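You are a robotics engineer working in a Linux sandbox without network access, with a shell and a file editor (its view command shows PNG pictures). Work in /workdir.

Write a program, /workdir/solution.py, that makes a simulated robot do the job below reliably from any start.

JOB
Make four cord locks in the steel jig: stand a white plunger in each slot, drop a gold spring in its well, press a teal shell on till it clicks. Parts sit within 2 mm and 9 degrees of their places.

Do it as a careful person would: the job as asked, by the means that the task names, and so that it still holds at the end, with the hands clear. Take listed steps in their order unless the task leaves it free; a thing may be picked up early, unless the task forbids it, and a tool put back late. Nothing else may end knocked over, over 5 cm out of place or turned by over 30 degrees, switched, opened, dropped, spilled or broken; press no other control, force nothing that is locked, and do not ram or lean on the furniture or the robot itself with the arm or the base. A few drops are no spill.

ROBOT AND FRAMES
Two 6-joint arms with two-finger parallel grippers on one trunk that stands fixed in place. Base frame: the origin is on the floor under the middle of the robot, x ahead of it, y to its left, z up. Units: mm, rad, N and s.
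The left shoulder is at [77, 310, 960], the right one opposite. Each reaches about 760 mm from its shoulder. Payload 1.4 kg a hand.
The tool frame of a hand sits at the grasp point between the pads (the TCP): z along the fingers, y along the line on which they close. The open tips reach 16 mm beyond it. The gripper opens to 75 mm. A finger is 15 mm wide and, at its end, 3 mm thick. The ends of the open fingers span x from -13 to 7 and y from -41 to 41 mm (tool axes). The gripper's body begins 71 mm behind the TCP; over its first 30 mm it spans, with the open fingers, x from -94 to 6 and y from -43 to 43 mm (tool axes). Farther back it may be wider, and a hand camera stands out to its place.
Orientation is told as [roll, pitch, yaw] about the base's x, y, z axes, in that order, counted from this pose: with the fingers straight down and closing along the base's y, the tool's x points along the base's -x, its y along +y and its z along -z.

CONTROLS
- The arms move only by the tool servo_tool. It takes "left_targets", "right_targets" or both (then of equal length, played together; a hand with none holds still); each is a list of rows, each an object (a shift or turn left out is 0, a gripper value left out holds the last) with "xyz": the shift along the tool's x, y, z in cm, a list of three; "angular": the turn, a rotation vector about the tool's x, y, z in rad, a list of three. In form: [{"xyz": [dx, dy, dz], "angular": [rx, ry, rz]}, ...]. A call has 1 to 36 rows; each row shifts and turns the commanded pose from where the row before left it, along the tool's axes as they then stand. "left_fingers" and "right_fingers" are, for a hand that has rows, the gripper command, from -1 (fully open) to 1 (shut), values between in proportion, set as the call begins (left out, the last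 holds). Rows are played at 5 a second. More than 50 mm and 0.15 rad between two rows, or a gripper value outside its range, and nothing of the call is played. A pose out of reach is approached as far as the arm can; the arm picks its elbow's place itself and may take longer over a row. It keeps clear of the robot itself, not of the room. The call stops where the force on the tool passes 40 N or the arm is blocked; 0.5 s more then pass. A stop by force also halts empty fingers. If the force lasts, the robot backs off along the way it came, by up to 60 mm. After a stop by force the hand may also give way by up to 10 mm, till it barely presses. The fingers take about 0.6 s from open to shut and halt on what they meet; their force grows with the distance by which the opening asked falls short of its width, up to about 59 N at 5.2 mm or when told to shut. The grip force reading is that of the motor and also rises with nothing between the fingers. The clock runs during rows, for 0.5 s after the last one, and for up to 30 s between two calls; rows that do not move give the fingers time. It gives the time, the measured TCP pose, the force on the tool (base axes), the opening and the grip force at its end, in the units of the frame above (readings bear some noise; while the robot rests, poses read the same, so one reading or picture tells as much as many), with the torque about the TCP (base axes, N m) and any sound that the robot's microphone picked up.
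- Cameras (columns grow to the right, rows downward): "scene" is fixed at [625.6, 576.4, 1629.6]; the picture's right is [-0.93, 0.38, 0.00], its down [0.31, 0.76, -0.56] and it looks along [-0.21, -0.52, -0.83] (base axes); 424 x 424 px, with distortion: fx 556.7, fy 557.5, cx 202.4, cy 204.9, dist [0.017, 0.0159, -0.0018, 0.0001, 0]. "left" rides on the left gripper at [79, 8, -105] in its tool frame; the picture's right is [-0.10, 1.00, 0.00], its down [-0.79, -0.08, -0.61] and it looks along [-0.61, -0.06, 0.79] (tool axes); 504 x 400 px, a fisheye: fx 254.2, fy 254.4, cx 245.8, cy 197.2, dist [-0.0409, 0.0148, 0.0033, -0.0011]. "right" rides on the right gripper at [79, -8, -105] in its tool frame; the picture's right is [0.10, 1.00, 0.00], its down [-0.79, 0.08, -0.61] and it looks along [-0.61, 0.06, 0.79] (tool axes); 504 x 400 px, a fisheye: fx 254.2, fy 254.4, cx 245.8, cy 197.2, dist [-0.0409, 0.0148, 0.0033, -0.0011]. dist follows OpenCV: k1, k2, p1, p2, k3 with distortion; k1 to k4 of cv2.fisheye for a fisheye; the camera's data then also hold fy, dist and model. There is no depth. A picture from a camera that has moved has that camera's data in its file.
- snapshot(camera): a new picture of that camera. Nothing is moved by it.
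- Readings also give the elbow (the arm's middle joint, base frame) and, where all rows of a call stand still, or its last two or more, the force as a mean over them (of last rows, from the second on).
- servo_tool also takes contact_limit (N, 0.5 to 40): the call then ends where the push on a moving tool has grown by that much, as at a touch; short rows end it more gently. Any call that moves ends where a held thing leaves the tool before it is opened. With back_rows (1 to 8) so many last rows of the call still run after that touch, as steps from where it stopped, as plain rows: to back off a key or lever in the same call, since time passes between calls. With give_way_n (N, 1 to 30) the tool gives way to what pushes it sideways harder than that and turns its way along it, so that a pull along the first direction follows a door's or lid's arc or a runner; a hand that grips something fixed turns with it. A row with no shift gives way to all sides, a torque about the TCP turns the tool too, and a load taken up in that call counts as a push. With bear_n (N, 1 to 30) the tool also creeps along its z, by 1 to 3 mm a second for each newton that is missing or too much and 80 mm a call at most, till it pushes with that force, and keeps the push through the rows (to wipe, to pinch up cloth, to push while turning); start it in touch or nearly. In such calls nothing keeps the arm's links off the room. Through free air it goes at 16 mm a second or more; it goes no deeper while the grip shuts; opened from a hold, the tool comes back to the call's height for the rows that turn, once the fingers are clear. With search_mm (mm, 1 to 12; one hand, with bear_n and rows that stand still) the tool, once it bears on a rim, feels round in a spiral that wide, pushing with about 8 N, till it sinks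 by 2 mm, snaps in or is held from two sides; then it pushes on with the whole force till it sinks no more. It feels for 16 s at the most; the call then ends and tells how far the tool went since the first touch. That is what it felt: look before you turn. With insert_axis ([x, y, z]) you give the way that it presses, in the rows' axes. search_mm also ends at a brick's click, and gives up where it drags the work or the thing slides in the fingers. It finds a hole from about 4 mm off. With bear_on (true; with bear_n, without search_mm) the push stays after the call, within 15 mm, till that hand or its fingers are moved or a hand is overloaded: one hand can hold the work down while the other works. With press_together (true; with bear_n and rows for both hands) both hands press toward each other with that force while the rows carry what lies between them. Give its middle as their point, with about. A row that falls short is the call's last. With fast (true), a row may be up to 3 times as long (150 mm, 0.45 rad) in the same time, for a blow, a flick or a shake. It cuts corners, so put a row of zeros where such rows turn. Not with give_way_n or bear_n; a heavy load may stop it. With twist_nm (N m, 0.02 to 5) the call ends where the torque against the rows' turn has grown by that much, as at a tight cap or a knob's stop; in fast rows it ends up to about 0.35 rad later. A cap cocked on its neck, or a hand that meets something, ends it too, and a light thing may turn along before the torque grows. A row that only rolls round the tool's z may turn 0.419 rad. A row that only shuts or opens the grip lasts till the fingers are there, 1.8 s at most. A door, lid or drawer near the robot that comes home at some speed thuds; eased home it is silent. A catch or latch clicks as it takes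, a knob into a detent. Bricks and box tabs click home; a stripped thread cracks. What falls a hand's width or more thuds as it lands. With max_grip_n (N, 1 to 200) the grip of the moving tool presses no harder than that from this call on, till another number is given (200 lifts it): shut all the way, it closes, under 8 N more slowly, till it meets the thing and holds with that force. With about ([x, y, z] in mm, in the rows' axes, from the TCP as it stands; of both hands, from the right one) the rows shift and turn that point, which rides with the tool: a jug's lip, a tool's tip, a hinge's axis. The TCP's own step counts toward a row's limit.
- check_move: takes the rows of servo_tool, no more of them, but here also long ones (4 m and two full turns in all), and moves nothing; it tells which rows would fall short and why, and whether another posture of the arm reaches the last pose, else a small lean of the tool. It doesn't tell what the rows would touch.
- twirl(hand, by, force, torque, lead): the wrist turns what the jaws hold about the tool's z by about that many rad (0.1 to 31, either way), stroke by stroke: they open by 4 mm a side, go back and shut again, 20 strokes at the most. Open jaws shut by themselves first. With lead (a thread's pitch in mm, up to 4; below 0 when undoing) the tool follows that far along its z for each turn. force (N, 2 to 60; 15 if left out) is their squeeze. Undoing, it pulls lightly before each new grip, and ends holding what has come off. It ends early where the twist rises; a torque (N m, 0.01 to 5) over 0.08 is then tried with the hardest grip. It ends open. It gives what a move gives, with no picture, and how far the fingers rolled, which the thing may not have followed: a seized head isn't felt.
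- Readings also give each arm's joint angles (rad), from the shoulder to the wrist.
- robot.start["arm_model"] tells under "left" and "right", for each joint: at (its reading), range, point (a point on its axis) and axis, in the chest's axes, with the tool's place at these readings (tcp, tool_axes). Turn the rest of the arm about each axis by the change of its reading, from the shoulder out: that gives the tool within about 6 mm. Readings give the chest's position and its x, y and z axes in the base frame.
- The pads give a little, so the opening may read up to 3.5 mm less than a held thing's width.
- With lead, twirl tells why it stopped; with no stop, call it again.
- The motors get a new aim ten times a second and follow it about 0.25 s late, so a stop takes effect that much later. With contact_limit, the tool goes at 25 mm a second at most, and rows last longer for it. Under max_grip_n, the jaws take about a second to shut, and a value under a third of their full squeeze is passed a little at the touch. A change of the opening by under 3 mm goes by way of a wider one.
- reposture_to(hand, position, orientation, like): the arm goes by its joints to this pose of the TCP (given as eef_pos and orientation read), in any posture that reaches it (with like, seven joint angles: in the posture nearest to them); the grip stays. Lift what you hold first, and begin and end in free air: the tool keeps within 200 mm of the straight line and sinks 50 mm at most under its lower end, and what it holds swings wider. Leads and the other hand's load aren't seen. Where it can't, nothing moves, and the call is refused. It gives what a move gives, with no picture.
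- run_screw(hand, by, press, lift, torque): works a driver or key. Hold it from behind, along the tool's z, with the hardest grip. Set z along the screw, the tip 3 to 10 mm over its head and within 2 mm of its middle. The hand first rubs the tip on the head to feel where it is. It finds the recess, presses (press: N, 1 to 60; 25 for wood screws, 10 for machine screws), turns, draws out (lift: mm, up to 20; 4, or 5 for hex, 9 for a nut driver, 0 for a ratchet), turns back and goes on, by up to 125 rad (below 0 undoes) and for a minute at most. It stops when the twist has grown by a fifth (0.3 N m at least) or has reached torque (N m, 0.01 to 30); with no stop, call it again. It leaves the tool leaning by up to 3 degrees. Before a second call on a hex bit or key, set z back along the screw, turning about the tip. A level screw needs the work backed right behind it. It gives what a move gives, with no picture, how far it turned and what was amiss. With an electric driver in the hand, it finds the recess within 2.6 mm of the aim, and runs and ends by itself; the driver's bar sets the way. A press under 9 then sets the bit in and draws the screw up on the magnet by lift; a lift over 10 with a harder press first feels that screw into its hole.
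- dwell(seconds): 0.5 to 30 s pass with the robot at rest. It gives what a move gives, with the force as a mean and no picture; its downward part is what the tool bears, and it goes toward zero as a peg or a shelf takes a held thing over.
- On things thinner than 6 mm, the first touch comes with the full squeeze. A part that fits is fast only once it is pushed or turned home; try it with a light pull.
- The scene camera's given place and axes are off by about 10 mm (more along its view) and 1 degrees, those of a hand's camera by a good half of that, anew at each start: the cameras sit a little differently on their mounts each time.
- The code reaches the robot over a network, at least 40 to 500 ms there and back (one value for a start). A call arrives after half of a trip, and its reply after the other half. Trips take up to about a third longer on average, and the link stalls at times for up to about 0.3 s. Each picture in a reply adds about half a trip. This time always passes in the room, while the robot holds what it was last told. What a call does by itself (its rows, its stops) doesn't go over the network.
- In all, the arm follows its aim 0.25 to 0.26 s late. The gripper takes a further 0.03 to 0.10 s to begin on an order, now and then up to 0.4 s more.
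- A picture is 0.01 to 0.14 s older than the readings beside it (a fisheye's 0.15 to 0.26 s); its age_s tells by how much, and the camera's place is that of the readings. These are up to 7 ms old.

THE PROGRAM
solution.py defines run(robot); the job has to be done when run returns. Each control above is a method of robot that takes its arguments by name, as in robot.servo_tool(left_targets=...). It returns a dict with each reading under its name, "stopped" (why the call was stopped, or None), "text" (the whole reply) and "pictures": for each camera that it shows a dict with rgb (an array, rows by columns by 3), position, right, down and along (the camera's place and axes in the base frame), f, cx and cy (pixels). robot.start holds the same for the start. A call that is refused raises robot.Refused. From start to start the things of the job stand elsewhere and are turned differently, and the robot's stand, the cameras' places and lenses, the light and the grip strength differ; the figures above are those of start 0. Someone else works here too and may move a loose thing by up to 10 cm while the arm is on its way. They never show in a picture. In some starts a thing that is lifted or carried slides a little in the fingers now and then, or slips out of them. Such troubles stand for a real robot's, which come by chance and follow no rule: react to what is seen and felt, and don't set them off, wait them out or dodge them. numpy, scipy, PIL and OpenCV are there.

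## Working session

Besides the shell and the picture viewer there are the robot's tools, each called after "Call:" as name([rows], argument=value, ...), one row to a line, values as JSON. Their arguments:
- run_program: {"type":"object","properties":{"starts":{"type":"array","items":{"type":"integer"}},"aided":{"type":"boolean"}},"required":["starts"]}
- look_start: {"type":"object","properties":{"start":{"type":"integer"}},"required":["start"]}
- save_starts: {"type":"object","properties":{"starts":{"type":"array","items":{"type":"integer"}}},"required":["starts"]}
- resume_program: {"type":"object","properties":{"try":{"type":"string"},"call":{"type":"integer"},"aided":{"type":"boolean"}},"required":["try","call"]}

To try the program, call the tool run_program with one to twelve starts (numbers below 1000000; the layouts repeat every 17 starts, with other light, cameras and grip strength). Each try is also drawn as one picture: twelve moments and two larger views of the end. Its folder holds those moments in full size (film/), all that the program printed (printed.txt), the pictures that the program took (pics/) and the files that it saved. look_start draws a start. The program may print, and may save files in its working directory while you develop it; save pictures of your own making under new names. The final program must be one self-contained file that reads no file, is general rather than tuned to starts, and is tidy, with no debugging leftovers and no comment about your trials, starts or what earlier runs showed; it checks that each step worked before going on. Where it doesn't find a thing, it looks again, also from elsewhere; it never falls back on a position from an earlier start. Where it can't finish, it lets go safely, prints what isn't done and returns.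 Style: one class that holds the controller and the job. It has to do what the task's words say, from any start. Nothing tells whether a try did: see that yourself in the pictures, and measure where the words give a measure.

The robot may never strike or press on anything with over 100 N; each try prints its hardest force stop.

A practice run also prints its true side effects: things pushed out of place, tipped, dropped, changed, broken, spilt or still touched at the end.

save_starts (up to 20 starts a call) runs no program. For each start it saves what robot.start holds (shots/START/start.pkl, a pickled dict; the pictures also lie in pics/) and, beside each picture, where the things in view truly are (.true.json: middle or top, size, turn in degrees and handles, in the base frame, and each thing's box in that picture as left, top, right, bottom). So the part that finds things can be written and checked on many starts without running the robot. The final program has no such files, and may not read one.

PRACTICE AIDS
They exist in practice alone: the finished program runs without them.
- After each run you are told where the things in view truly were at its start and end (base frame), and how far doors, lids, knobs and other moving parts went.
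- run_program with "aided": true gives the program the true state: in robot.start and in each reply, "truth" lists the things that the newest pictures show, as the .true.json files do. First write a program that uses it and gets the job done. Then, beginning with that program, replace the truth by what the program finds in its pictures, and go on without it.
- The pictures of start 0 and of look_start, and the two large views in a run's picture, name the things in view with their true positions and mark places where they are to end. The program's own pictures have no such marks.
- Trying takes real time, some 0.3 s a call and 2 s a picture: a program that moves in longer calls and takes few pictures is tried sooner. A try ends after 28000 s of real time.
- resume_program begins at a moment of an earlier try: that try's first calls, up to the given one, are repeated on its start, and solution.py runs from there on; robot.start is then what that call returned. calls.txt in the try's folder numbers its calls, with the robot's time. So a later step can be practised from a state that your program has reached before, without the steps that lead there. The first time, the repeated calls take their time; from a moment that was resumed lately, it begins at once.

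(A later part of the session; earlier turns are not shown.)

Call:
run_program(starts=[1], aided=true)

```text
start 1: the program ran to its end; ended at 28 s after 24 calls; force stops 0; side effects: none; picture: runs/003_start1/film.png
truly, at the start (base frame, mm): steel jig middle [415.0, 40.0, 750.0], turned -90.0 degrees; white plunger middle [277.0, 245.0, 762.0], turned -84.0 degrees; white plunger middle [283.0, 186.0, 762.0], turned -84.0 degrees; white plunger middle [324.0, 251.0, 762.0], turned -84.0 degrees; white plunger middle [331.0, 191.0, 762.0], turned -84.0 degrees; teal shell middle [447.0, -119.0, 763.0], turned -93.0 degrees; teal shell middle [444.0, -179.0, 763.0], turned -93.0 degrees; teal shell middle [495.0, -122.0, 763.0], turned -93.0 degrees; teal shell middle [492.0, -182.0, 763.0], turned -93.0 degrees; plunger holder middle [304.0, 218.0, 749.0], turned -84.0 degrees; finished teal lock middle [295.0, -120.0, 746.0], turned -78.0 degrees; spring holder middle [361.0, 9.0, 749.0], turned -89.0 degrees; lid middle [560.0, 100.0, 799.0], turned 98.0 degrees; shell holder middle [470.0, -150.0, 749.0], turned -93.0 degrees; lidded box for finished locks middle [560.0, 100.0, 770.0], turned 98.0 degrees; ink pad middle [620.0, -200.0, 748.0], turned 90.0 degrees
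truly, at the end (base frame, mm): steel jig middle [415.0, 40.0, 750.0], turned -90.0 degrees; white plunger middle [277.0, 245.0, 762.0], turned -84.0 degrees; gold spring middle [360.0, 63.0, 760.0], turned 91.0 degrees; white plunger middle [283.0, 186.0, 762.0], turned -84.0 degrees; gold spring middle [361.0, 27.0, 760.0], turned 161.0 degrees; white plunger middle [324.0, 251.0, 762.0], turned -84.0 degrees; gold spring middle [361.0, -9.0, 760.0], turned -129.0 degrees; white plunger middle [331.0, 191.0, 762.0], turned -84.0 degrees; teal shell middle [447.0, -119.0, 763.0], turned -93.0 degrees; teal shell middle [444.0, -179.0, 763.0], turned -93.0 degrees; teal shell middle [495.0, -122.0, 763.0], turned -93.0 degrees; teal shell middle [492.0, -182.0, 763.0], turned -93.0 degrees; shell holder middle [470.0, -150.0, 749.0], turned -93.0 degrees; plunger holder middle [304.0, 218.0, 749.0], turned -84.0 degrees; finished teal lock middle [295.0, -120.0, 746.0], turned -78.0 degrees; ink pad middle [620.0, -200.0, 748.0], turned 90.0 degrees
left_joint angles', 'left_elbow', 'right_eef_pos', 'right_orientation', 'right_contact_force', 'right_ft_torque', 'right_opening', 'right_grip_force', 'right_joint angles', 'right_elbow', "left joints allow a turn about the tool's z of", 'chest position', 'chest axes', 'truth', 'pictures'])
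snapshot pics ['left'] stop None t None real 1.96
taken
dict_keys(['stopped', 'text', 'taken', 'truth', 'pictures'])
servo_tool pics [] stop None t 2.9 real 1.32
  cmd [304. 218. 830.] err [ 0.4 -0.2  1.2] [-0.11  0.11  0.29] F [-0.9, 0.7, 0.4] open 75.1
snapshot pics ['left'] stop None t None real 1.67
servo_tool pics [] stop None t 3.8 real 0.85
  cmd [304. 218. 810.] err [-0.4 -0.2  1.4] [-0.11  0.11  0.  ] F [-0.7, -0.1, 1.9] open 0.1
snapshot pics ['left'] stop None t None real 2.00
servo_tool pics [] stop None t 7.3 real 3.75
  cmd [304. 218. 820.] err [ 0.1 -0.5  0. ] [-0.11  0.12 -0.5 ] F [2.3, -0.4, -1.3] open 19.3
snapshot pics ['left'] stop None t None real 3.08
servo_tool pics [] stop None t 10.8 real 3.93
  cmd [415.  40. 830.] err [-0.1  0.1  0.9] [-0.17 -0.    0.29] F [-0.6, -0.6, 0.5] open 74.9
snapshot pics ['left'] stop None t None real 1.97
servo_tool pics [] stop None t 11.9 real 1.18
  cmd [390.   9. 815.] err [-0.7 -0.3  1.4] [-0.17  0.12 -0.29] F [1.6, -0.4, 1.9] open 74.9
snapshot pics ['left'] stop None t None real 1.72
servo_tool pics [] stop None t 15.4 real 3.42
  cmd [400.  30. 820.] err [-0.7  0.4  0.4] [-0.    0.11  0.5 ] F [-2.6, 3.2, 0.8] open 74.9
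snapshot pics ['left'] stop None t None real 2.47
servo_tool pics [] stop None t 19.0 real 3.54
  cmd [304. 218. 900.] err [0.5 0.  0. ] [-0.11 -0.11 -0.29] F [-2.1, 0.0, -1.1] open 74.9
servo_tool pics [] stop None t 21.2 real 2.60
  cmd [ 470. -150.  900.] err [-0.7  0.8  1.5] [ 0.23 -0.11 -0.17] F [-3.0, -0.4, -0.8] open 74.9
snapshot pics ['right'] stop None t None real 2.43
servo_tool pics [] stop None t 22.5 real 1.49
  cmd [ 470. -150.  820.] err [0.4 0.3 2.1] [ 0.23 -0.11 -0.17] F [-2.0, -0.9, 1.3] open 74.9
snapshot pics ['right'] stop None t None real 1.86
servo_tool pics [] stop None t 24.2 real 1.89
  cmd [ 330. -120.  800.] err [-1.   0.7 -0.9] [0.11 0.17 0.23] F [2.2, 2.4, -1.5] open 74.9
snapshot pics ['right'] stop None t None real 1.93
servo_tool pics [] stop None t 27.9 real 4.17
  cmd [ 470. -150.  820.] err [-0.7 -0.2  0.2] [ 0.11 -0.   -0.1 ] F [1.1, -0.1, -0.2] open 74.9
snapshot pics ['right'] stop None t None real 2.79
snapshot pics ['scene'] stop None t None real 1.00
```

```bash
cd /workdir; ls -R runs/003_start1; cat runs/003_start1/printed.txt | head -50 | cut -c1-1500; cat runs/003_start1/calls.txt | cut -c1-200
```

```text
runs/003_start1:
calls.txt
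film
film.png
log.pkl
pics
printed.txt
solution.py

runs/003_start1/film:
00_0s.png
01_7s.png
02_7s.png
03_15s.png
04_15s.png
05_21s.png
06_21s.png
07_28s.png
08_28s.png
09_28s.png
10_28s.png
11_28s.png

runs/003_start1/pics:
000_left.json
000_left.png
000_right.json
000_right.png
000_scene.json
000_scene.png
002_left.json
002_left.png
004_left.json
004_left.png
006_left.json
006_left.png
009_left.json
009_left.png
011_left.json
011_left.png
013_left.json
013_left.png
016_left.json
016_left.png
020_right.json
020_right.png
022_right.json
022_right.png
024_right.json
024_right.png
027_right.json
027_right.png
028_scene.json
028_scene.png
[{'name': 'steel jig', 'centre': [415.0, 40.0, 750.0], 'size': [188.0, 44.0, 21.0], 'yaw': -90.0, 'tilt': 0, 'foot_top_z': [740.0, 761.0]}, {'name': 'white plunger', 'centre': [277.0, 245.0, 762.0], 'size': [26.0, 6.0, 19.0], 'yaw': -84.0, 'tilt': 0, 'foot_top_z': [752.0, 771.0]}, {'name': 'white plunger', 'centre': [283.0, 186.0, 762.0], 'size': [26.0, 6.0, 19.0], 'yaw': -84.0, 'tilt': 0, 'foot_top_z': [752.0, 771.0]}, {'name': 'white plunger', 'centre': [324.0, 251.0, 762.0], 'size': [26.0, 6.0, 19.0], 'yaw': -84.0, 'tilt': 0, 'foot_top_z': [752.0, 771.0]}, {'name': 'white plunger', 'centre': [331.0, 191.0, 762.0], 'size': [26.0, 6.0, 19.0], 'yaw': -84.0, 'tilt': 0, 'foot_top_z': [752.0, 771.0]}, {'name': 'teal shell', 'centre': [447.0, -119.0, 763.0], 'size': [35.0, 11.0, 24.0], 'yaw': -93.0, 'tilt': 0, 'foot_top_z': [751.0, 775.0]}, {'name': 'teal shell', 'centre': [444.0, -179.0, 763.0], 'size': [35.0, 11.0, 24.0], 'yaw': -93.0, 'tilt': 0, 'foot_top_z': [751.0, 775.0]}, {'name': 'teal shell', 'centre': [495.0, -122.0, 763.0], 'size': [35.0, 11.0, 24.0], 'yaw': -93.0, 'tilt': 0, 'foot_top_z': [751.0, 775.0]}, {'name': 'teal shell', 'centre':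 [492.0, -182.0, 763.0], 'size': [35.0, 11.0, 24.0], 'yaw': -93.0, 'tilt': 0, 'foot_top_z': [751.0, 775.0]}, {'name': 'plunger holder', 'centre': [304.0, 218.0, 749.0], 'size': [110.0, 84.0, 18.0], 'yaw': -84.0, 'tilt': 0, 'foot_top_z': [740.0, 758.0]}, {'name': 'finished teal lock', 'centre': [295.0, -120.0, 746.0], 'size': [35.0, 30.
servo_tool pics [] stop None t 1.6 real 1.79
  cmd [304. 218. 900.] err [-0.2  0.  -0.3] [-0.12  0.29  0.29] F [2.5, 0.1, 0.5] open 75.1
time_s: 1.6
left_eef_pos: [303.8, 218.0, 899.7]
left_orientation: [-0.002, 0.005, 0.005]
left_contact_force: [2.5, 0.1, 0.5]
left_ft_torque: [0.02, 0.0, 0.04]
left_opening: 75.1
left_grip_force: 0.1
left_joint angles: [0.276, 0.159, 0.0, 1.981, 1.009, 1.567, 0.281]
left_elbow: [120.1, 282.6, 1221.3]
right_eef_pos: [291.6, -161.7, 1018.0]
right_orientation: [0.004, 0.002, 0.004]
right_contact_force: [-0.5, -0.1, 0.4]
right_ft_torque: [0.01, 0.0, -0.01]
right_opening: 74.9
right_grip_force: 0.1
right_joint angles: [0.464, 0.148, 0.0, 1.515, 1.48, 1.567, 0.461]
right_elbow: [112.0, -273.2, 1219.5]
left joints allow a turn about the tool's z of: [2.443, -1.745]
chest position: [-0.0, 0.1, 959.9]
chest axes: [[1.0, 0.0, 0.0], [0.0, 1.0, 0.0], [0.0, 0.0, 1.0]]
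dict_keys(['stopped', 'text', 'time_s', 'left_eef_pos', 'left_orientation', 'left_contact_force', 'left_ft_torque', 'left_opening', 'left_grip_force', 'left_joint angles', 'left_elbow', 'right_eef_pos', 'right_orientation', 'right_contact_force', 'right_ft_torque', 'right_opening', 'right_grip_force', 'right_joint angles', 'right_elbow', "left joints allow a turn about the tool's z of", 'chest position', 'chest axes', 'truth', 'pictures'])
snapshot pics ['left'] stop None t None real 1.96
taken
dict_keys(['stopped', 'text', 'taken', 'truth', 'pictures'])
servo_tool pics [] stop None t 2.9 real 1.32
  cmd [304. 218. 830.] err [ 0.4 -0.2  1.2] [-0.11  0.11  0.29] F [-0.9, 0.7, 0.4] open 75.1
snapshot pics ['left'] stop None t None real 1.67
servo_tool pics [] stop None t 3.8 real 0.85
  cmd [304. 218. 810.] err [-0.4 -0.2  1.4] [-0.11  0.11  0.  ] F [-0.7, -0.1, 1.9] open 0.1
snapshot pics ['left'] stop None t None real 2.00
servo_tool pics [] stop None t 7.3 real 3.75
  cmd [304. 218. 820.] err [ 0.1 -0.5  0. ] [-0.11  0.12 -0.5 ] F [2.3, -0.4, -1.3] open 19.3
snapshot pics ['left'] stop None t None real 3.08
servo_tool pics [] stop None t 10.8 real 3.93
  cmd [415.  40. 830.] err [-0.1  0.1  0.9] [-0.17 -0.    0.29] F [-0.6, -0.6, 0.5] open 74.9
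snapshot pics ['left'] stop None t None real 1.97
servo_tool pics [] stop None t 11.9 real 1.18
  cmd [390.   9. 815.] err [-0.7 -0.3  1.4] [-0.17  0.12 -0.29] F [1.6, -0.4, 1.9] open 74.9
snapshot pics ['left'] stop None t None real 1.72
servo_tool pics [] stop None t 15.4 real 3.42
  cmd [400.  30. 820.] err [-0.7  0.4  0.4] [-0.    0.11  0.5 ] F [-2.6, 3.2, 0.8] open 74.9
snapshot pics ['left'] stop None t None real 2.47
servo_tool pics [] stop None t 19.0 real 3.54
  cmd [304. 218. 900.] err [0.5 0.  0. ] [-0.11 -0.11 -0.29] F [-2.1, 0.0, -1.1] open 74.9
servo_tool pics [] stop None t 21.2 real 2.60
  cmd [ 470. -150.  900.] err [-0.7  0.8  1.5] [ 0.23 -0.11 -0.17] F [-3.0, -0.4, -0.8] open 74.9
snapshot pics ['right'] stop None t None real 2.43
1 1.6 s servo_tool
2 1.7 s snapshot
3 2.9 s servo_tool
4 3.0 s snapshot
5 3.8 s servo_tool
6 3.9 s snapshot
7 7.3 s servo_tool
8 7.4 s snapshot
9 10.8 s servo_tool
10 10.9 s snapshot
11 11.9 s servo_tool
12 12.0 s snapshot
13 15.4 s servo_tool
14 15.5 s snapshot
15 19.0 s servo_tool
16 21.2 s servo_tool
17 21.3 s snapshot
18 22.5 s servo_tool
19 22.6 s snapshot
20 24.2 s servo_tool
21 24.3 s snapshot
22 27.9 s servo_tool
23 27.9 s snapshot
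24 28.1 s snapshot
```

View /workdir/runs/003_start1/film.png

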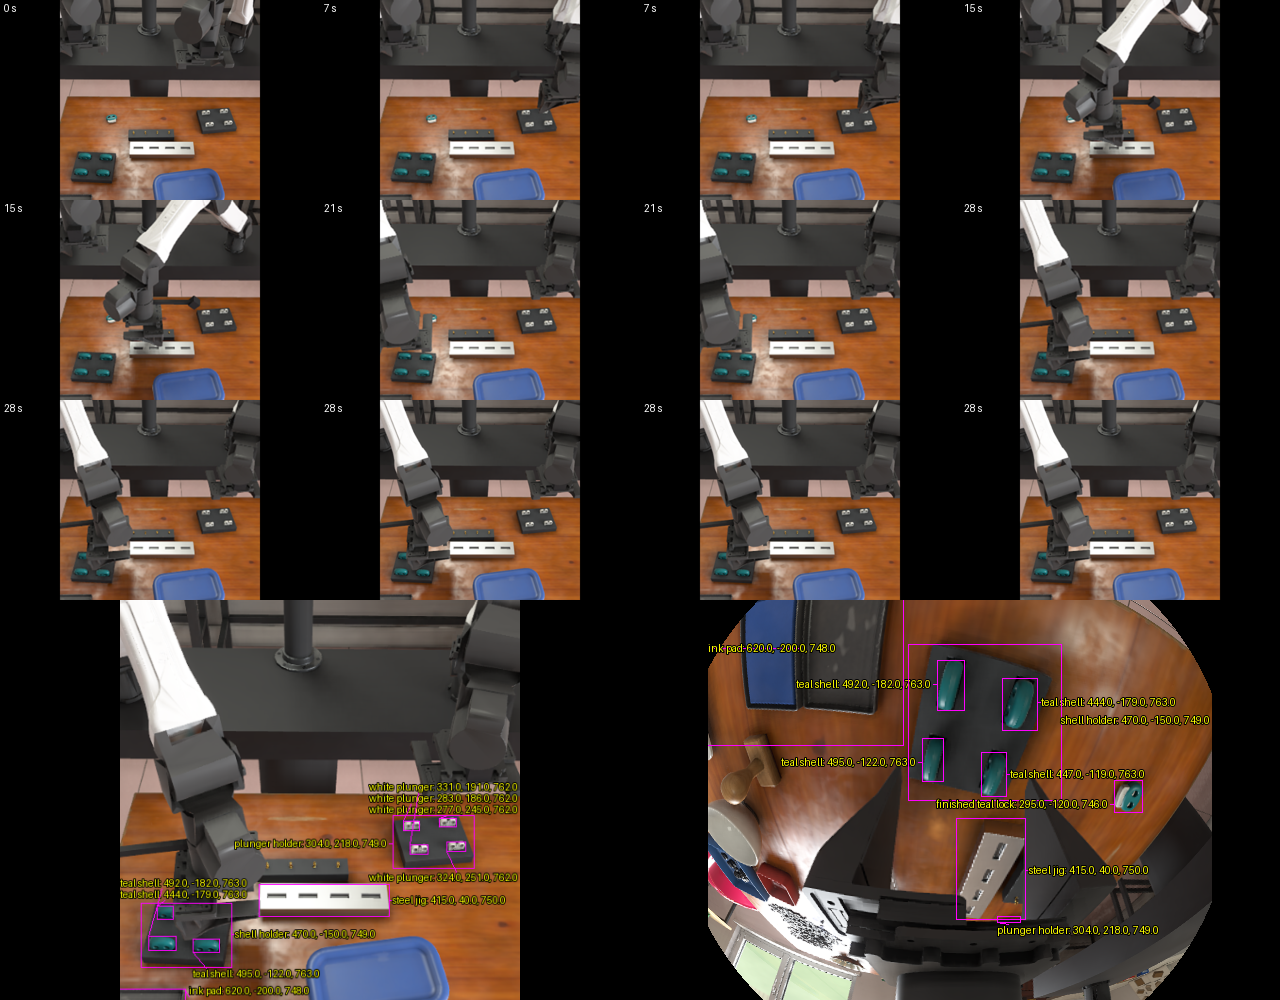

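```bash
cd /workdir; cat > mont.py <<'E'
import sys
from PIL import Image, ImageDraw
def mont(files,out,cols=3,crop=None,scale=1):
    ims=[]
    for f in files:
        im=Image.open(f).convert('RGB')
        if crop: im=im.crop(crop)
        if scale!=1: im=im.resize((int(im.width*scale),int(im.height*scale)),Image.BICUBIC)
        ImageDraw.Draw(im).text((2,2),f.split('/')[-1],fill=(255,255,0)); ims.append(im)
    w=max(i.width for i in ims);h=max(i.height for i in ims)
    W=Image.new('RGB',(w*cols,h*((len(ims)+cols-1)//cols)))
    for i,im in enumerate(ims): W.paste(im,(w*(i%cols),h*(i//cols)))
    W.save(out)
if __name__=='__main__':
    import argparse
    a=argparse.ArgumentParser(); a.add_argument('files',nargs='+'); a.add_argument('-o',default='pics/m.png'); a.add_argument('-c',type=int,default=3); a.add_argument('-s',type=float,default=1); a.add_argument('-b')
    a=a.parse_args(); mont(a.files,a.o,a.c,tuple(map(int,a.b.split(','))) if a.b else None,a.s)
E
P=runs/003_start1/pics; python3 mont.py $P/00[2469]_left.png $P/01[136]_left.png $P/02[0247]_right.png
```

```text
(no output)
```

View /workdir/pics/m.png

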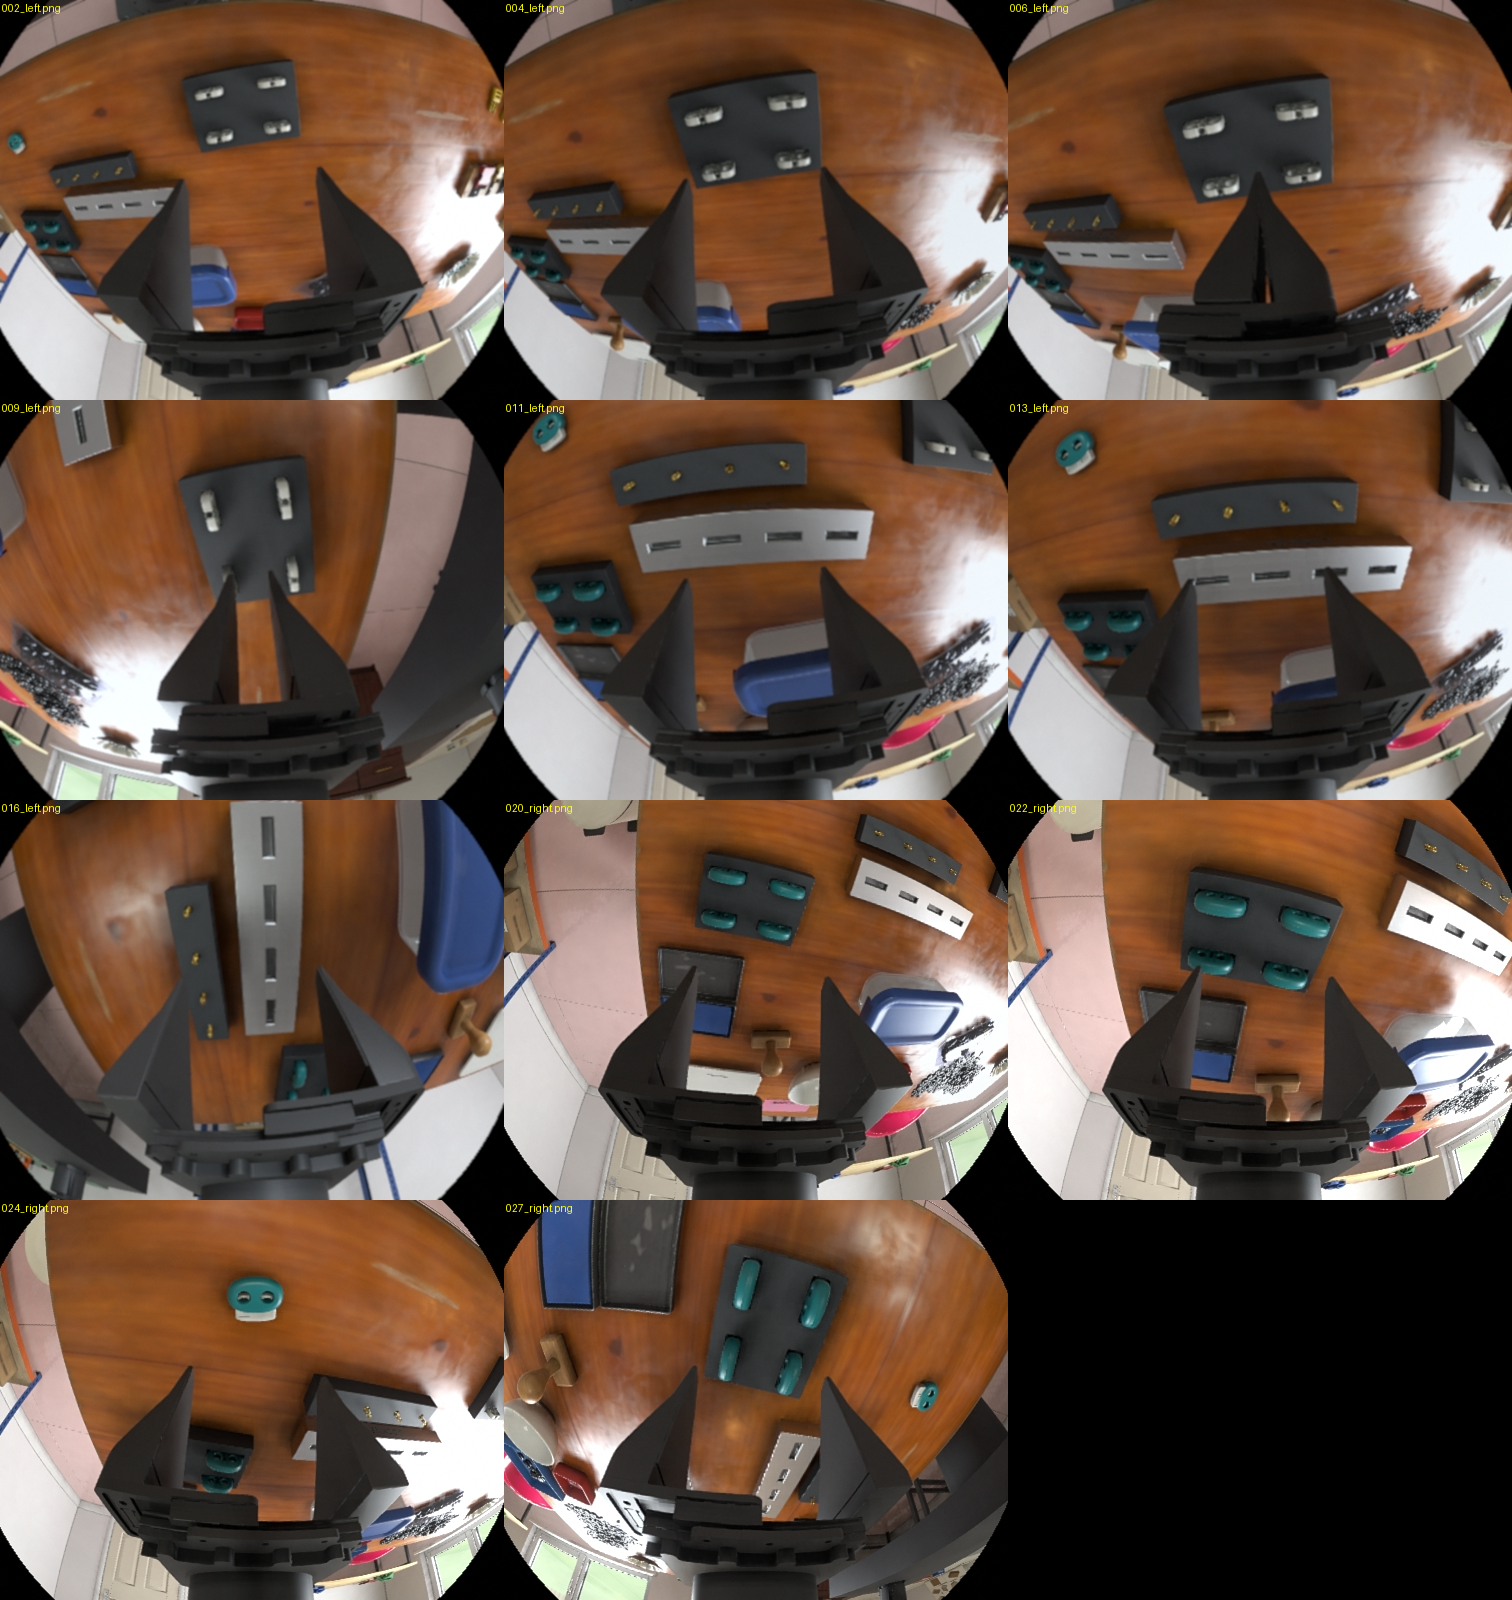

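```bash
cd /workdir; python3 -c "
from PIL import Image
P='runs/003_start1/pics/'
L=[('006_left',(150,60,340,220)),('009_left',(160,50,350,210)),('011_left',(190,30,380,190)),('024_right',(200,50,295,130)),('022_right',(165,50,355,210)),('016_left',(140,60,330,220))]
W=Image.new('RGB',(760*2,640*3))
for i,(f,b) in enumerate(L): W.paste(Image.open(P+f+'.png').crop(b).resize((760,640),Image.BICUBIC),(760*(i%2),640*(i//2)))
W.save('pics/m.png')"
```

```text
(no output)
```

View /workdir/pics/m.png

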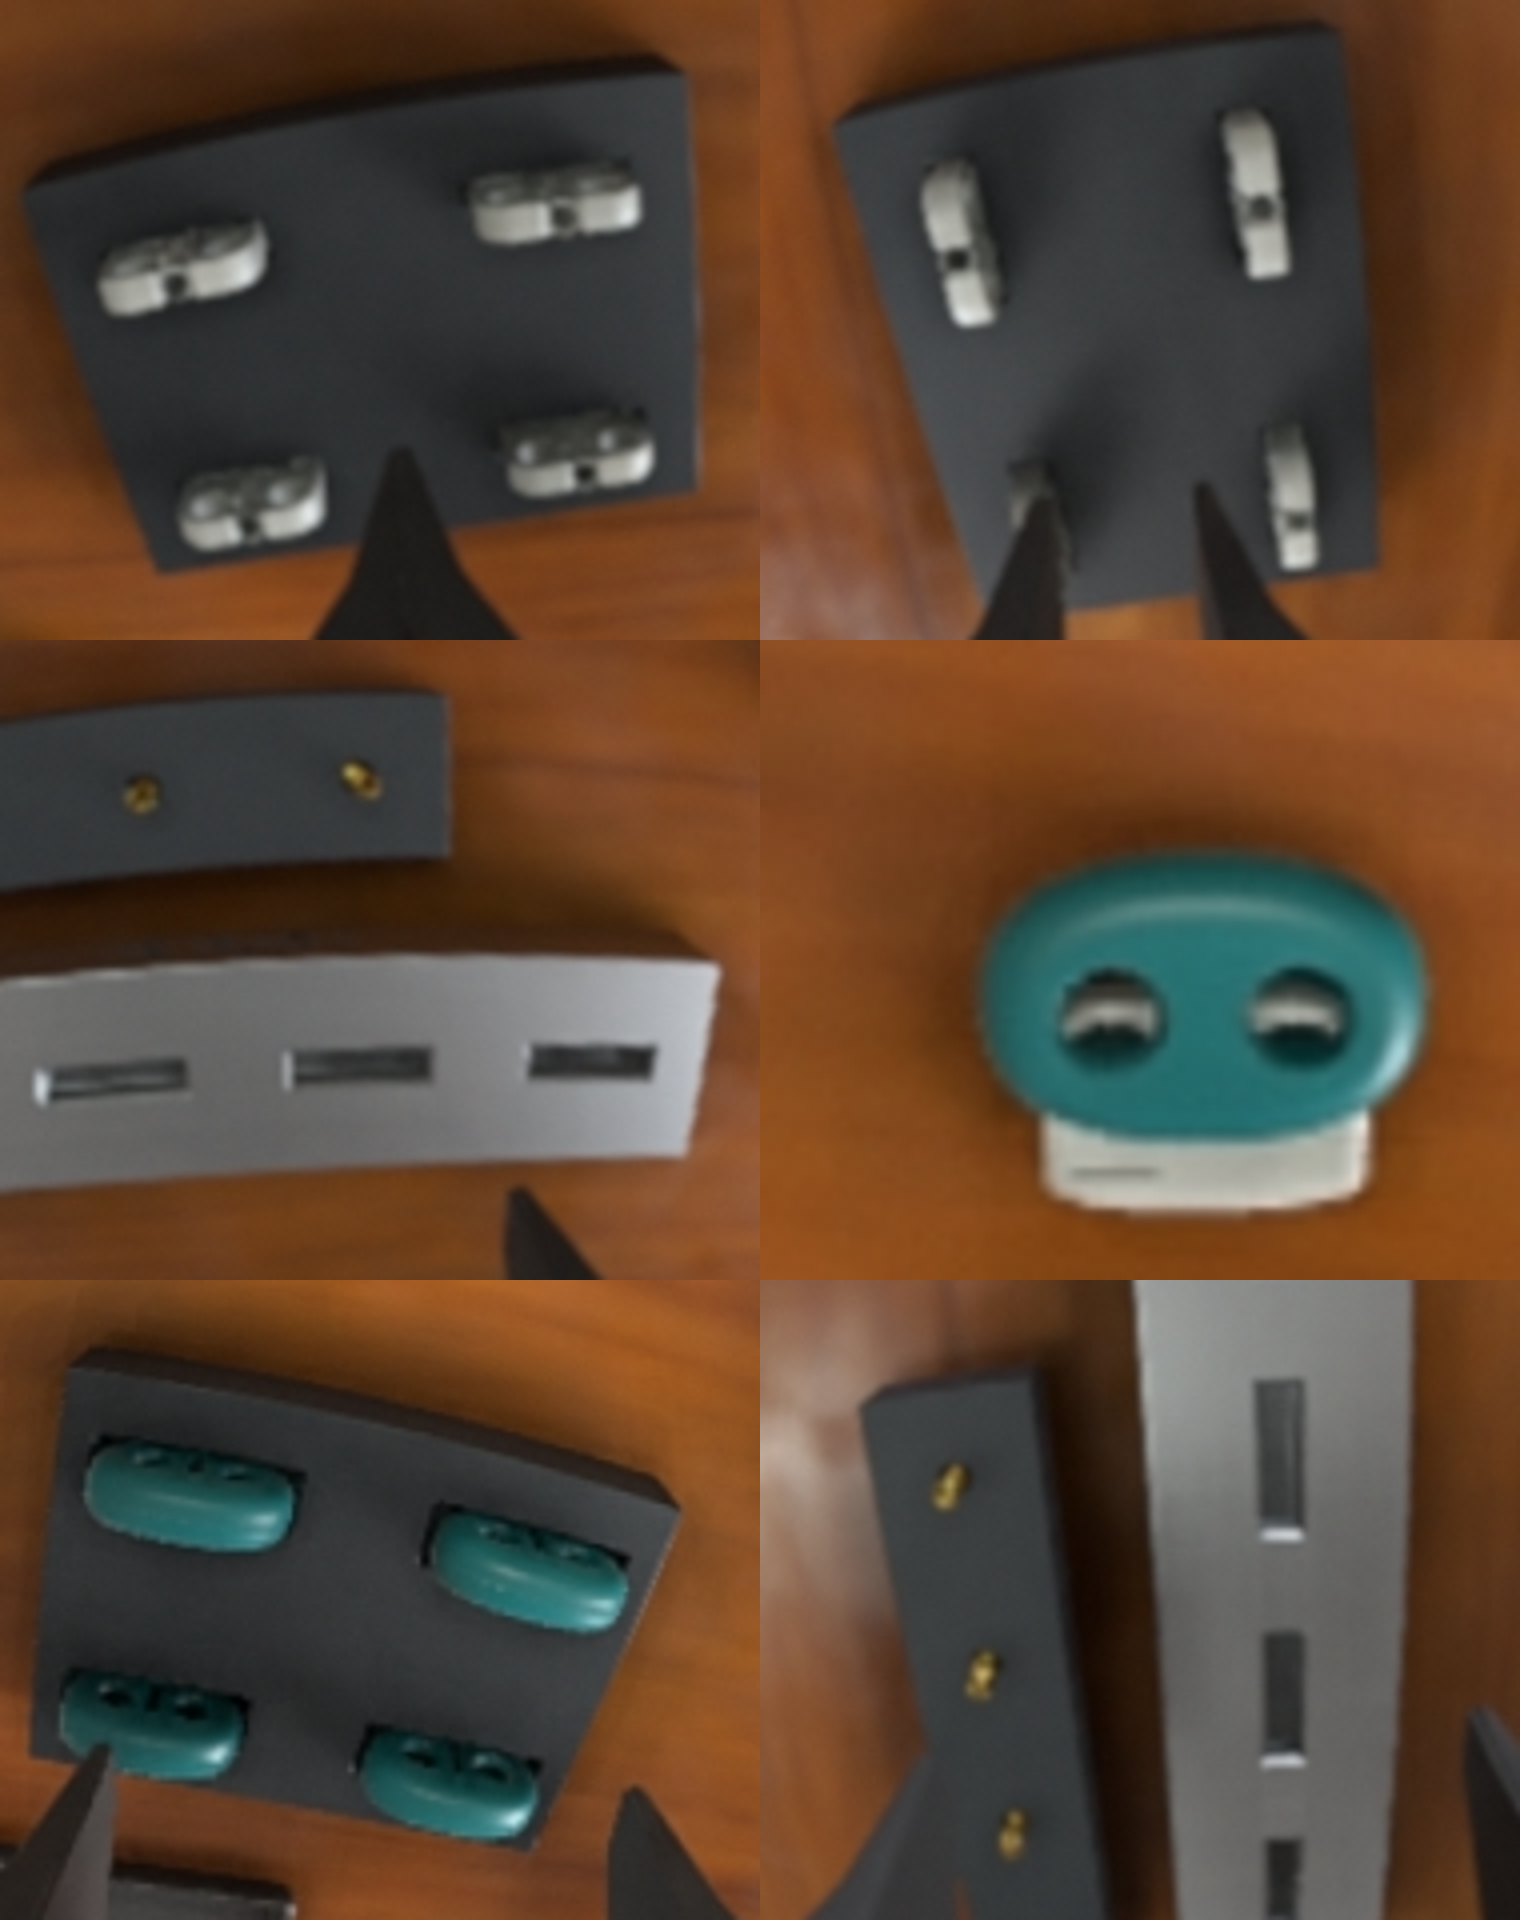

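```bash
cd /workdir; cat > kin.py <<'E'
import numpy as np, pickle, json
from scipy.spatial.transform import Rotation as Rot
R0=np.diag([-1.,1,-1])
def ori(o): return Rot.from_euler('xyz',o).as_matrix()@R0
def rv(v):
    t=np.linalg.norm(v)
    if t<1e-12: return np.eye(3)
    x,y,z=v/t; K=np.array([[0,-z,y],[z,0,-x],[-y,x,0]])
    return np.eye(3)+np.sin(t)*K+(1-np.cos(t))*K@K
class Arm:
    def __init__(s,st,h):
        m=st['arm_model'][h]; I=[0,1,3,4,5,6]
        s.at=np.array(m['at'])[I]; s.rng=np.array(m['range'])[I]; c=np.array(st['chest position'])
        s.pt=np.array(m['point'])[I]+c; s.ax=np.array(m['axis'])[I]; s.ax/=np.linalg.norm(s.ax,axis=1)[:,None]
        s.tcp=np.array(m['tcp'])+c; s.R=np.array(m['tool_axes']).T
    def fk(s,q,jac=False):
        R=np.eye(3);t=np.zeros(3);A=[];P=[]
        for i in range(6):
            A.append(R@s.ax[i]);P.append(R@s.pt[i]+t)
            r=rv(s.ax[i]*(q[i]-s.at[i])); t=t+R@(s.pt[i]-r@s.pt[i]); R=R@r
        p=R@s.tcp+t
        if jac:
            A=np.array(A);P=np.array(P)
            return p,R@s.R,np.vstack([np.cross(A,p-P).T,A.T]),P
        return p,R@s.R
    def ik(s,p,R,q=None):
        q=s.at.copy() if q is None else q.copy()
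        for i in range(60):
            a,B,J,_=s.fk(q,True); e=np.r_[p-a,200*Rot.from_matrix(R@B.T).as_rotvec()]; J[3:]*=200
            if np.linalg.norm(e)<0.1: return q
            d=np.linalg.solve(J.T@J+50*np.eye(6),J.T@e); d*=min(1,0.4/np.abs(d).max())
            q=np.clip(q+d,s.rng[:,0],s.rng[:,1])
        return None
def truth(s):
    T={}
    for c in ('scene','left','right'):
        for x in json.load(open(f'shots/{s}/pics/000_{c}.true.json'))['things']: T[x['name']]=x
    return T
E
cat > t1.py <<'E'
from kin import *
L=pickle.load(open('runs/003_start1/log.pkl','rb'))
st=L[0][2]
for h in ('left','right'):
    a=Arm(st,h)
    for n,k,r in L:
        if h+'_eef_pos' in r and (h+'_targets' in k):
            q=np.array(r[h+'_joint angles'])[[0,1,3,4,5,6]]
            p,R=a.fk(q); print(h,q,(p-r[h+'_eef_pos']).round(1),np.degrees(Rot.from_matrix(R@ori(r[h+'_orientation']).T).as_rotvec()).round(2))
    p,R,J,P=a.fk(np.array([0,0,np.pi/2,np.pi/2,np.pi/2,0]),True); print(p,R.round(3),P.round(1),J[3:].T.round(3))
E
python3 t1.py
```

```text
left [0.276 0.159 1.981 1.009 1.567 0.281] [-0.5 -0.1 -0.6] [ 0.02  0.18 -0.01]
left [0.276 0.276 2.136 0.731 1.569 0.281] [-0.2  0.2 -0.1] [ 0.04 -0.01 -0.01]
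left [0.278 0.321 2.171 0.651 1.569 0.278] [-0.2 -0.   0. ] [ 0.04 -0.01 -0.01]
left [0.155 0.129 2.377 0.637 1.569 1.717] [-0.1  0.1 -0. ] [ 0.03 -0.02 -0.01]
left [0.576 0.911 1.101 1.127 1.567 0.581] [ 0.3 -0.2  0.1] [-0.09 -0.01 -0.01]
left [0.661 0.916 1.152 1.072 1.567 0.658] [ 0.3  0.2 -0.1] [-0.06 -0.05  0.11]
left [ 0.745  0.864  1.232  1.047  1.569 -0.819] [ 0.2 -0.1 -0.3] [-0.02  0.02 -0.12]
left [0.278 0.154 1.983 1.002 1.571 0.272] [ 0.1  0.1 -0.4] [ 0.08 -0.03 -0.06]
[ 280.9885276   300.12883409 1043.60425563] [[-1.  0. -0.]
 [ 0.  1. -0.]
 [-0. -0. -1.]] [[  60.   300.1  919. ]
 [  80.   300.1  959.9]
 [  80.   300.1 1223.9]
 [ 325.   300.  1283.9]
 [ 364.5  300.1 1209.9]
 [ 325.   300.1 1174.6]] [[ 0.  0. -1.]
 [ 0.  1.  0.]
 [ 0.  1.  0.]
 [ 0.  1.  0.]
 [ 1.  0.  0.]
 [ 0.  0.  1.]]
right [0.319 0.892 0.857 1.391 1.567 0.325] [ 0.1 -0.  -0.5] [ 0.01  0.09 -0.17]
right [0.318 0.93  1.103 1.105 1.567 0.323] [ 0.   0.2 -0.3] [ 0.05 -0.02 -0.12]
right [0.522 0.545 1.885 0.714 1.567 0.518] [0.3 0.1 0.1] [ 0.01  0.05 -0.  ]
right [ 0.442  0.82   1.309  1.011  1.571 -1.127] [0.2 0.1 0.6] [-0.08 -0.09 -0.  ]
[ 281.04302602 -299.90863617 1043.58659616] [[-1.  0.  0.]
 [ 0.  1.  0.]
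 [-0.  0. -1.]] [[  60.  -299.9  919. ]
 [  80.  -299.8  959.9]
 [  80.  -299.9 1223.9]
 [ 325.  -299.9 1283.9]
 [ 364.5 -299.9 1209.9]
 [ 325.  -299.9 1174.6]] [[ 0.  0.  1.]
 [ 0.  1.  0.]
 [ 0.  1. -0.]
 [ 0.  1.  0.]
 [-1.  0. -0.]
 [ 0.  0. -1.]]
```

```bash
cd /workdir; cat > t2.py <<'E'
from kin import *
import sys
def Rz(a): return rv(np.array([0,0,a]))
def toolR(yaw,tilt): return Rz(yaw)@rv(np.array([0,-tilt,0]))@R0
def reach(a,p,R):
    # analytic-ish seed
    j1=np.arctan2(p[1]-a.pt[0][1],p[0]-a.pt[0][0])*a.ax[0][2]
    yaw=np.arctan2(-R[0,1],R[1,1]); d=(yaw-j1*a.ax[0][2]+np.pi)%(2*np.pi)-np.pi
    q=a.ik(p,R,np.array([j1,0.8,1.3,1.0,1.57,np.clip(d*a.ax[5][2],-2,2)]))
    return q is not None and q[2]>0.45 and np.all(q>a.rng[:,0]+.08) and np.all(q<a.rng[:,1]-.08)
def pts(T,name,loc):
    c=np.array(T[name]['centre']);y=np.radians(T[name]['yaw'])
    return [np.r_[c[:2]+Rz(y)[:2,:2]@l,780] for l in loc],y
for s in range(17):
    st=pickle.load(open(f'shots/{s}/start.pkl','rb')); T=truth(s)
    if s==10 and 'plunger holder' not in T: print(T.keys()); continue
    S,yj=pts(T,'steel jig',[(x,0) for x in (-66,-22,22,66)])
    print('start',s)
    for nm in ('plunger holder','shell holder'):
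        P,yp=pts(T,nm,[(x,y) for x in(-30,30) for y in(-24,24)])
        out=''
        for h in ('left','right'):
            a=Arm(st,h)
            for g,off in (('thick',0),('long',np.pi/2)):
                res=[]
                for t in (-20,-10,0,10,20,30,40):
                    n1=sum(any(reach(a,p,toolR(yp+off+f,np.radians(t))) for f in (0,np.pi)) for p in P)
                    n2=sum(any(reach(a,p,toolR(yj+off+f,np.radians(t))) for f in (0,np.pi)) for p in S)
                    res.append(f'{n1}{n2}')
                out+=f' | {h[0]} {g}: '+' '.join(res)
        print('  ',nm[:5],out); sys.stdout.flush()
E
time python3 t2.py
```

```text
start 0
   plung  | l thick: 40 40 40 40 40 40 40 | l long: 10 30 40 40 40 40 40 | r thick: 03 02 01 00 01 02 03 | r long: 00 00 00 00 03 04 04
   shell  | l thick: 00 00 00 00 00 10 20 | l long: 00 00 00 00 00 10 30 | r thick: 43 42 41 40 41 42 43 | r long: 00 10 20 40 43 44 44
start 1
   plung  | l thick: 42 43 44 44 44 44 44 | l long: 41 43 44 44 44 44 34 | r thick: 00 01 02 03 24 34 44 | r long: 10 01 02 03 14 24 24
   shell  | l thick: 02 03 04 04 04 14 34 | l long: 01 03 04 04 04 14 24 | r thick: 40 41 42 43 44 44 44 | r long: 00 21 42 43 44 44 44
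start 2
   plung  | l thick: 41 42 43 44 44 44 44 | l long: 40 42 43 44 44 44 44 | r thick: 01 02 03 14 24 34 44 | r long: 00 02 03 14 24 34 44
   shell  | l thick: 01 02 03 04 04 04 24 | l long: 00 02 03 04 04 04 04 | r thick: 41 42 43 44 44 44 44 | r long: 20 42 43 44 44 44 44
start 3
   plung  | l thick: 43 44 44 44 44 44 44 | l long: 43 44 44 44 44 44 24 | r thick: 01 02 03 04 14 24 44 | r long: 01 02 03 04 04 04 04
   shell  | l thick: 03 04 04 14 34 44 44 | l long: 03 04 04 14 34 44 44 | r thick: 41 42 43 44 44 44 44 | r long: 41 42 43 44 44 44 44
start 4
   plung  | l thick: 44 44 44 44 44 44 44 | l long: 44 44 44 44 44 42 41 | r thick: 00 00 00 01 02 13 23 | r long: 02 01 01 01 01 01 02
   shell  | l thick: 04 04 24 34 44 44 44 | l long: 24 24 34 34 44 42 41 | r thick: 40 40 40 41 42 43 43 | r long: 22 41 41 41 41 41 42
start 5
   plung  | l thick: 41 41 42 43 44 44 44 | l long: 40 40 42 43 44 44 44 | r thick: 02 02 01 01 02 23 34 | r long: 00 00 00 01 02 14 24
   shell  | l thick: 01 01 02 03 04 04 24 | l long: 00 00 02 03 04 04 04 | r thick: 42 42 41 41 42 43 44 | r long: 00 00 20 31 42 44 44
start 6
   plung  | l thick: 40 40 40 40 40 41 42 | l long: 10 30 40 40 40 41 41 | r thick: 00 00 00 01 02 03 04 | r long: 02 02 02 01 02 02 12
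   shell  | l thick: 00 00 00 00 00 01 02 | l long: 00 00 00 00 00 01 01 | r thick: 20 20 20 21 22 23 34 | r long: 02 02 02 21 42 42 42
start 7
   plung  | l thick: 43 44 44 44 44 44 44 | l long: 43 44 44 44 44 44 44 | r thick: 01 02 03 04 04 14 24 | r long: 01 02 03 04 14 34 44
   shell  | l thick: 03 04 04 04 24 44 44 | l long: 23 24 14 04 14 24 24 | r thick: 41 42 43 44 44 44 44 | r long: 41 42 43 44 44 44 44
start 8
   plung  | l thick: 40 40 41 42 43 44 44 | l long: 30 40 40 42 43 43 44 | r thick: 03 02 03 14 14 34 44 | r long: 00 01 03 14 24 34 44
   shell  | l thick: 00 00 01 02 03 04 04 | l long: 00 00 00 02 03 03 04 | r thick: 43 42 43 44 44 44 44 | r long: 00 21 43 44 44 44 44
start 9
   plung  | l thick: 43 44 44 44 44 44 44 | l long: 43 44 44 44 44 44 34 | r thick: 01 02 03 24 34 44 44 | r long: 21 22 23 24 24 24 24
   shell  | l thick: 03 04 04 14 14 34 44 | l long: 03 04 04 14 24 34 44 | r thick: 41 42 43 44 44 44 44 | r long: 41 42 43 44 44 44 44
dict_keys(['steel jig', 'white plunger', 'gold spring', 'teal shell', 'shell holder', 'finished teal lock', 'spring holder'])
start 11
   plung  | l thick: 10 30 30 40 41 42 43 | l long: 00 20 30 40 41 42 43 | r thick: 13 13 02 03 04 14 14 | r long: 00 00 01 03 14 34 44
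   shell  | l thick: 00 00 00 00 01 02 03 | l long: 00 00 00 00 01 02 03 | r thick: 43 43 42 33 44 44 44 | r long: 00 00 11 33 44 44 44
start 12
   plung  | l thick: 43 44 44 44 44 44 44 | l long: 42 44 44 44 44 44 44 | r thick: 00 00 01 02 03 14 24 | r long: 00 00 01 02 03 04 04
   shell  | l thick: 03 04 04 04 14 24 44 | l long: 02 04 04 04 04 14 24 | r thick: 40 40 41 42 43 44 44 | r long: 00 20 41 42 43 44 44
start 13
   plung  | l thick: 44 44 44 44 44 44 43 | l long: 44 44 44 44 44 43 40 | r thick: 00 00 00 00 11 22 43 | r long: 20 10 00 00 00 10 20
   shell  | l thick: 04 04 24 24 44 44 43 | l long: 24 24 24 24 24 23 30 | r thick: 40 40 40 40 41 42 43 | r long: 40 40 40 40 40 40 40
start 14
   plung  | l thick: 00 10 30 30 40 40 40 | l long: 00 10 20 30 40 40 40 | r thick: 10 10 00 01 02 13 24 | r long: 01 01 01 01 11 31 42
   shell  | l thick: 00 00 00 00 00 00 00 | l long: 00 00 00 00 00 00 00 | r thick: 40 40 20 31 32 43 44 | r long: 01 01 11 31 41 41 42
start 15
   plung  | l thick: 44 44 44 44 44 44 44 | l long: 34 44 44 44 44 44 44 | r thick: 00 00 00 00 00 00 01 | r long: 00 00 00 00 00 00 00
   shell  | l thick: 04 04 14 24 44 44 44 | l long: 44 34 34 34 34 44 44 | r thick: 20 20 20 20 20 20 21 | r long: 00 00 00 20 30 40 40
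start 16
   plung  | l thick: 41 41 40 41 42 43 44 | l long: 40 40 40 41 42 44 44 | r thick: 02 01 01 02 23 24 44 | r long: 00 00 00 02 03 04 04
   shell  | l thick: 01 01 00 01 02 03 04 | l long: 00 00 00 01 02 04 04 | r thick: 42 41 41 42 43 44 44 | r long: 00 10 30 42 43 44 44
real	2m20.522s
user	2m20.597s
sys	0m0.056s
```

```bash
cd /workdir; cat > xbase.py <<'E'
import numpy as np, pickle, time
from scipy.spatial.transform import Rotation as Rot
R0=np.diag([-1.,1,-1])
def ori(o): return Rot.from_euler('xyz',o).as_matrix()@R0
def toolR(yaw,tilt=0): return Rot.from_euler('yz',[-tilt,yaw],degrees=True).as_matrix()@R0
class X:
    def __init__(s,robot):
        s.r=robot; s.last=robot.start; s.log=[('start',{},robot.start)]
        s.cmd={h:s.pose(h) for h in ('left','right')}
    def pose(s,h): return np.array(s.last[h+'_eef_pos'],float),ori(s.last[h+'_orientation'])
    def call(s,name,**k):
        r=getattr(s.r,name)(**k); s.log.append((name,k,r))
        if 'left_eef_pos' in r: s.last=r
        return r
    def move(s,h,p,R=None,f=None,step=30,still=0,**k):
        p0,Ra=s.cmd[h]; p=np.array(p,float)
        if R is None: R=Ra
        rv=Rot.from_matrix(Ra.T@R).as_rotvec()
        n=int(max(1,np.ceil(np.linalg.norm(p-p0)/step),np.ceil(np.linalg.norm(rv)/0.14)))
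        rows=[];Rc=Ra
        for i in range(n):
            rows.append({'xyz':list(Rc.T@(p-p0)/n/10),'angular':list(rv/n)}); Rc=Rc@Rot.from_rotvec(rv/n).as_matrix()
        k[h+'_targets']=rows+[{'xyz':[0,0,0]}]*still
        if f is not None: k[h+'_fingers']=f
        r=s.call('servo_tool',**k); s.cmd[h]=(p,R)
        q,Q=s.pose(h)
        print(len(s.log)-1,h[0],'t',r['time_s'],'cmd',p.round(2),'pos',q,'err',(q-p).round(1),np.degrees(Rot.from_matrix(Q@R.T).as_rotvec()).round(2),'F',r[h+'_contact_force'],'open',r[h+'_opening'],r[h+'_grip_force'],r['stopped'] or '')
        return r
    def by(s,h,d,**k): return s.move(h,s.cmd[h][0]+np.array(d,float),**k)
    def snap(s,c): return s.call('snapshot',camera=c)
def run(robot):
    x=X(robot)
    try: go(x)
    finally: pickle.dump(x.log,open('log.pkl','wb'))
E
cat xbase.py > solution.py; cat >> solution.py <<'E'
def go(x):
    x.move('left',[400,100,850],toolR(0),f=1)
    for ax in range(3):
        d=np.eye(3)[ax]
        for i in range(6): x.by('left',0.4*d)
        for i in range(8): x.by('left',-0.4*d)
    x.call('dwell',seconds=2); print(x.last['left_eef_pos'])
    # fingers seen by the other camera
    x.move('left',[330,60,900],toolR(-90,50))
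    x.move('right',[380,-10,860],toolR(20,40),f=-1)
    x.snap('right'); x.snap('left')
    x.move('right',[300,-160,950],toolR(0))
    x.move('left',[304,140,850],toolR(0))
    x.move('left',[304,140,768],toolR(0))
    r=x.move('left',[304,175,768],toolR(0),contact_limit=12,step=5); print(r['text'])
    print([t for t in r['truth'] if 'holder' in t['name']])
    x.cmd['left']=x.pose('left')
    x.by('left',[0,-15,0])
    x.move('left',[415,160,768],toolR(0)) if 0 else None
    x.by('left',[0,0,40])
    x.move('left',[415,155,810])
    x.move('left',[415,155,768])
    r=x.move('left',[415,125,768],contact_limit=15,step=5); print(r['text'])
    x.by('left',[0,25,50])
    x.snap('left')
E
```

```text
(no output)
```

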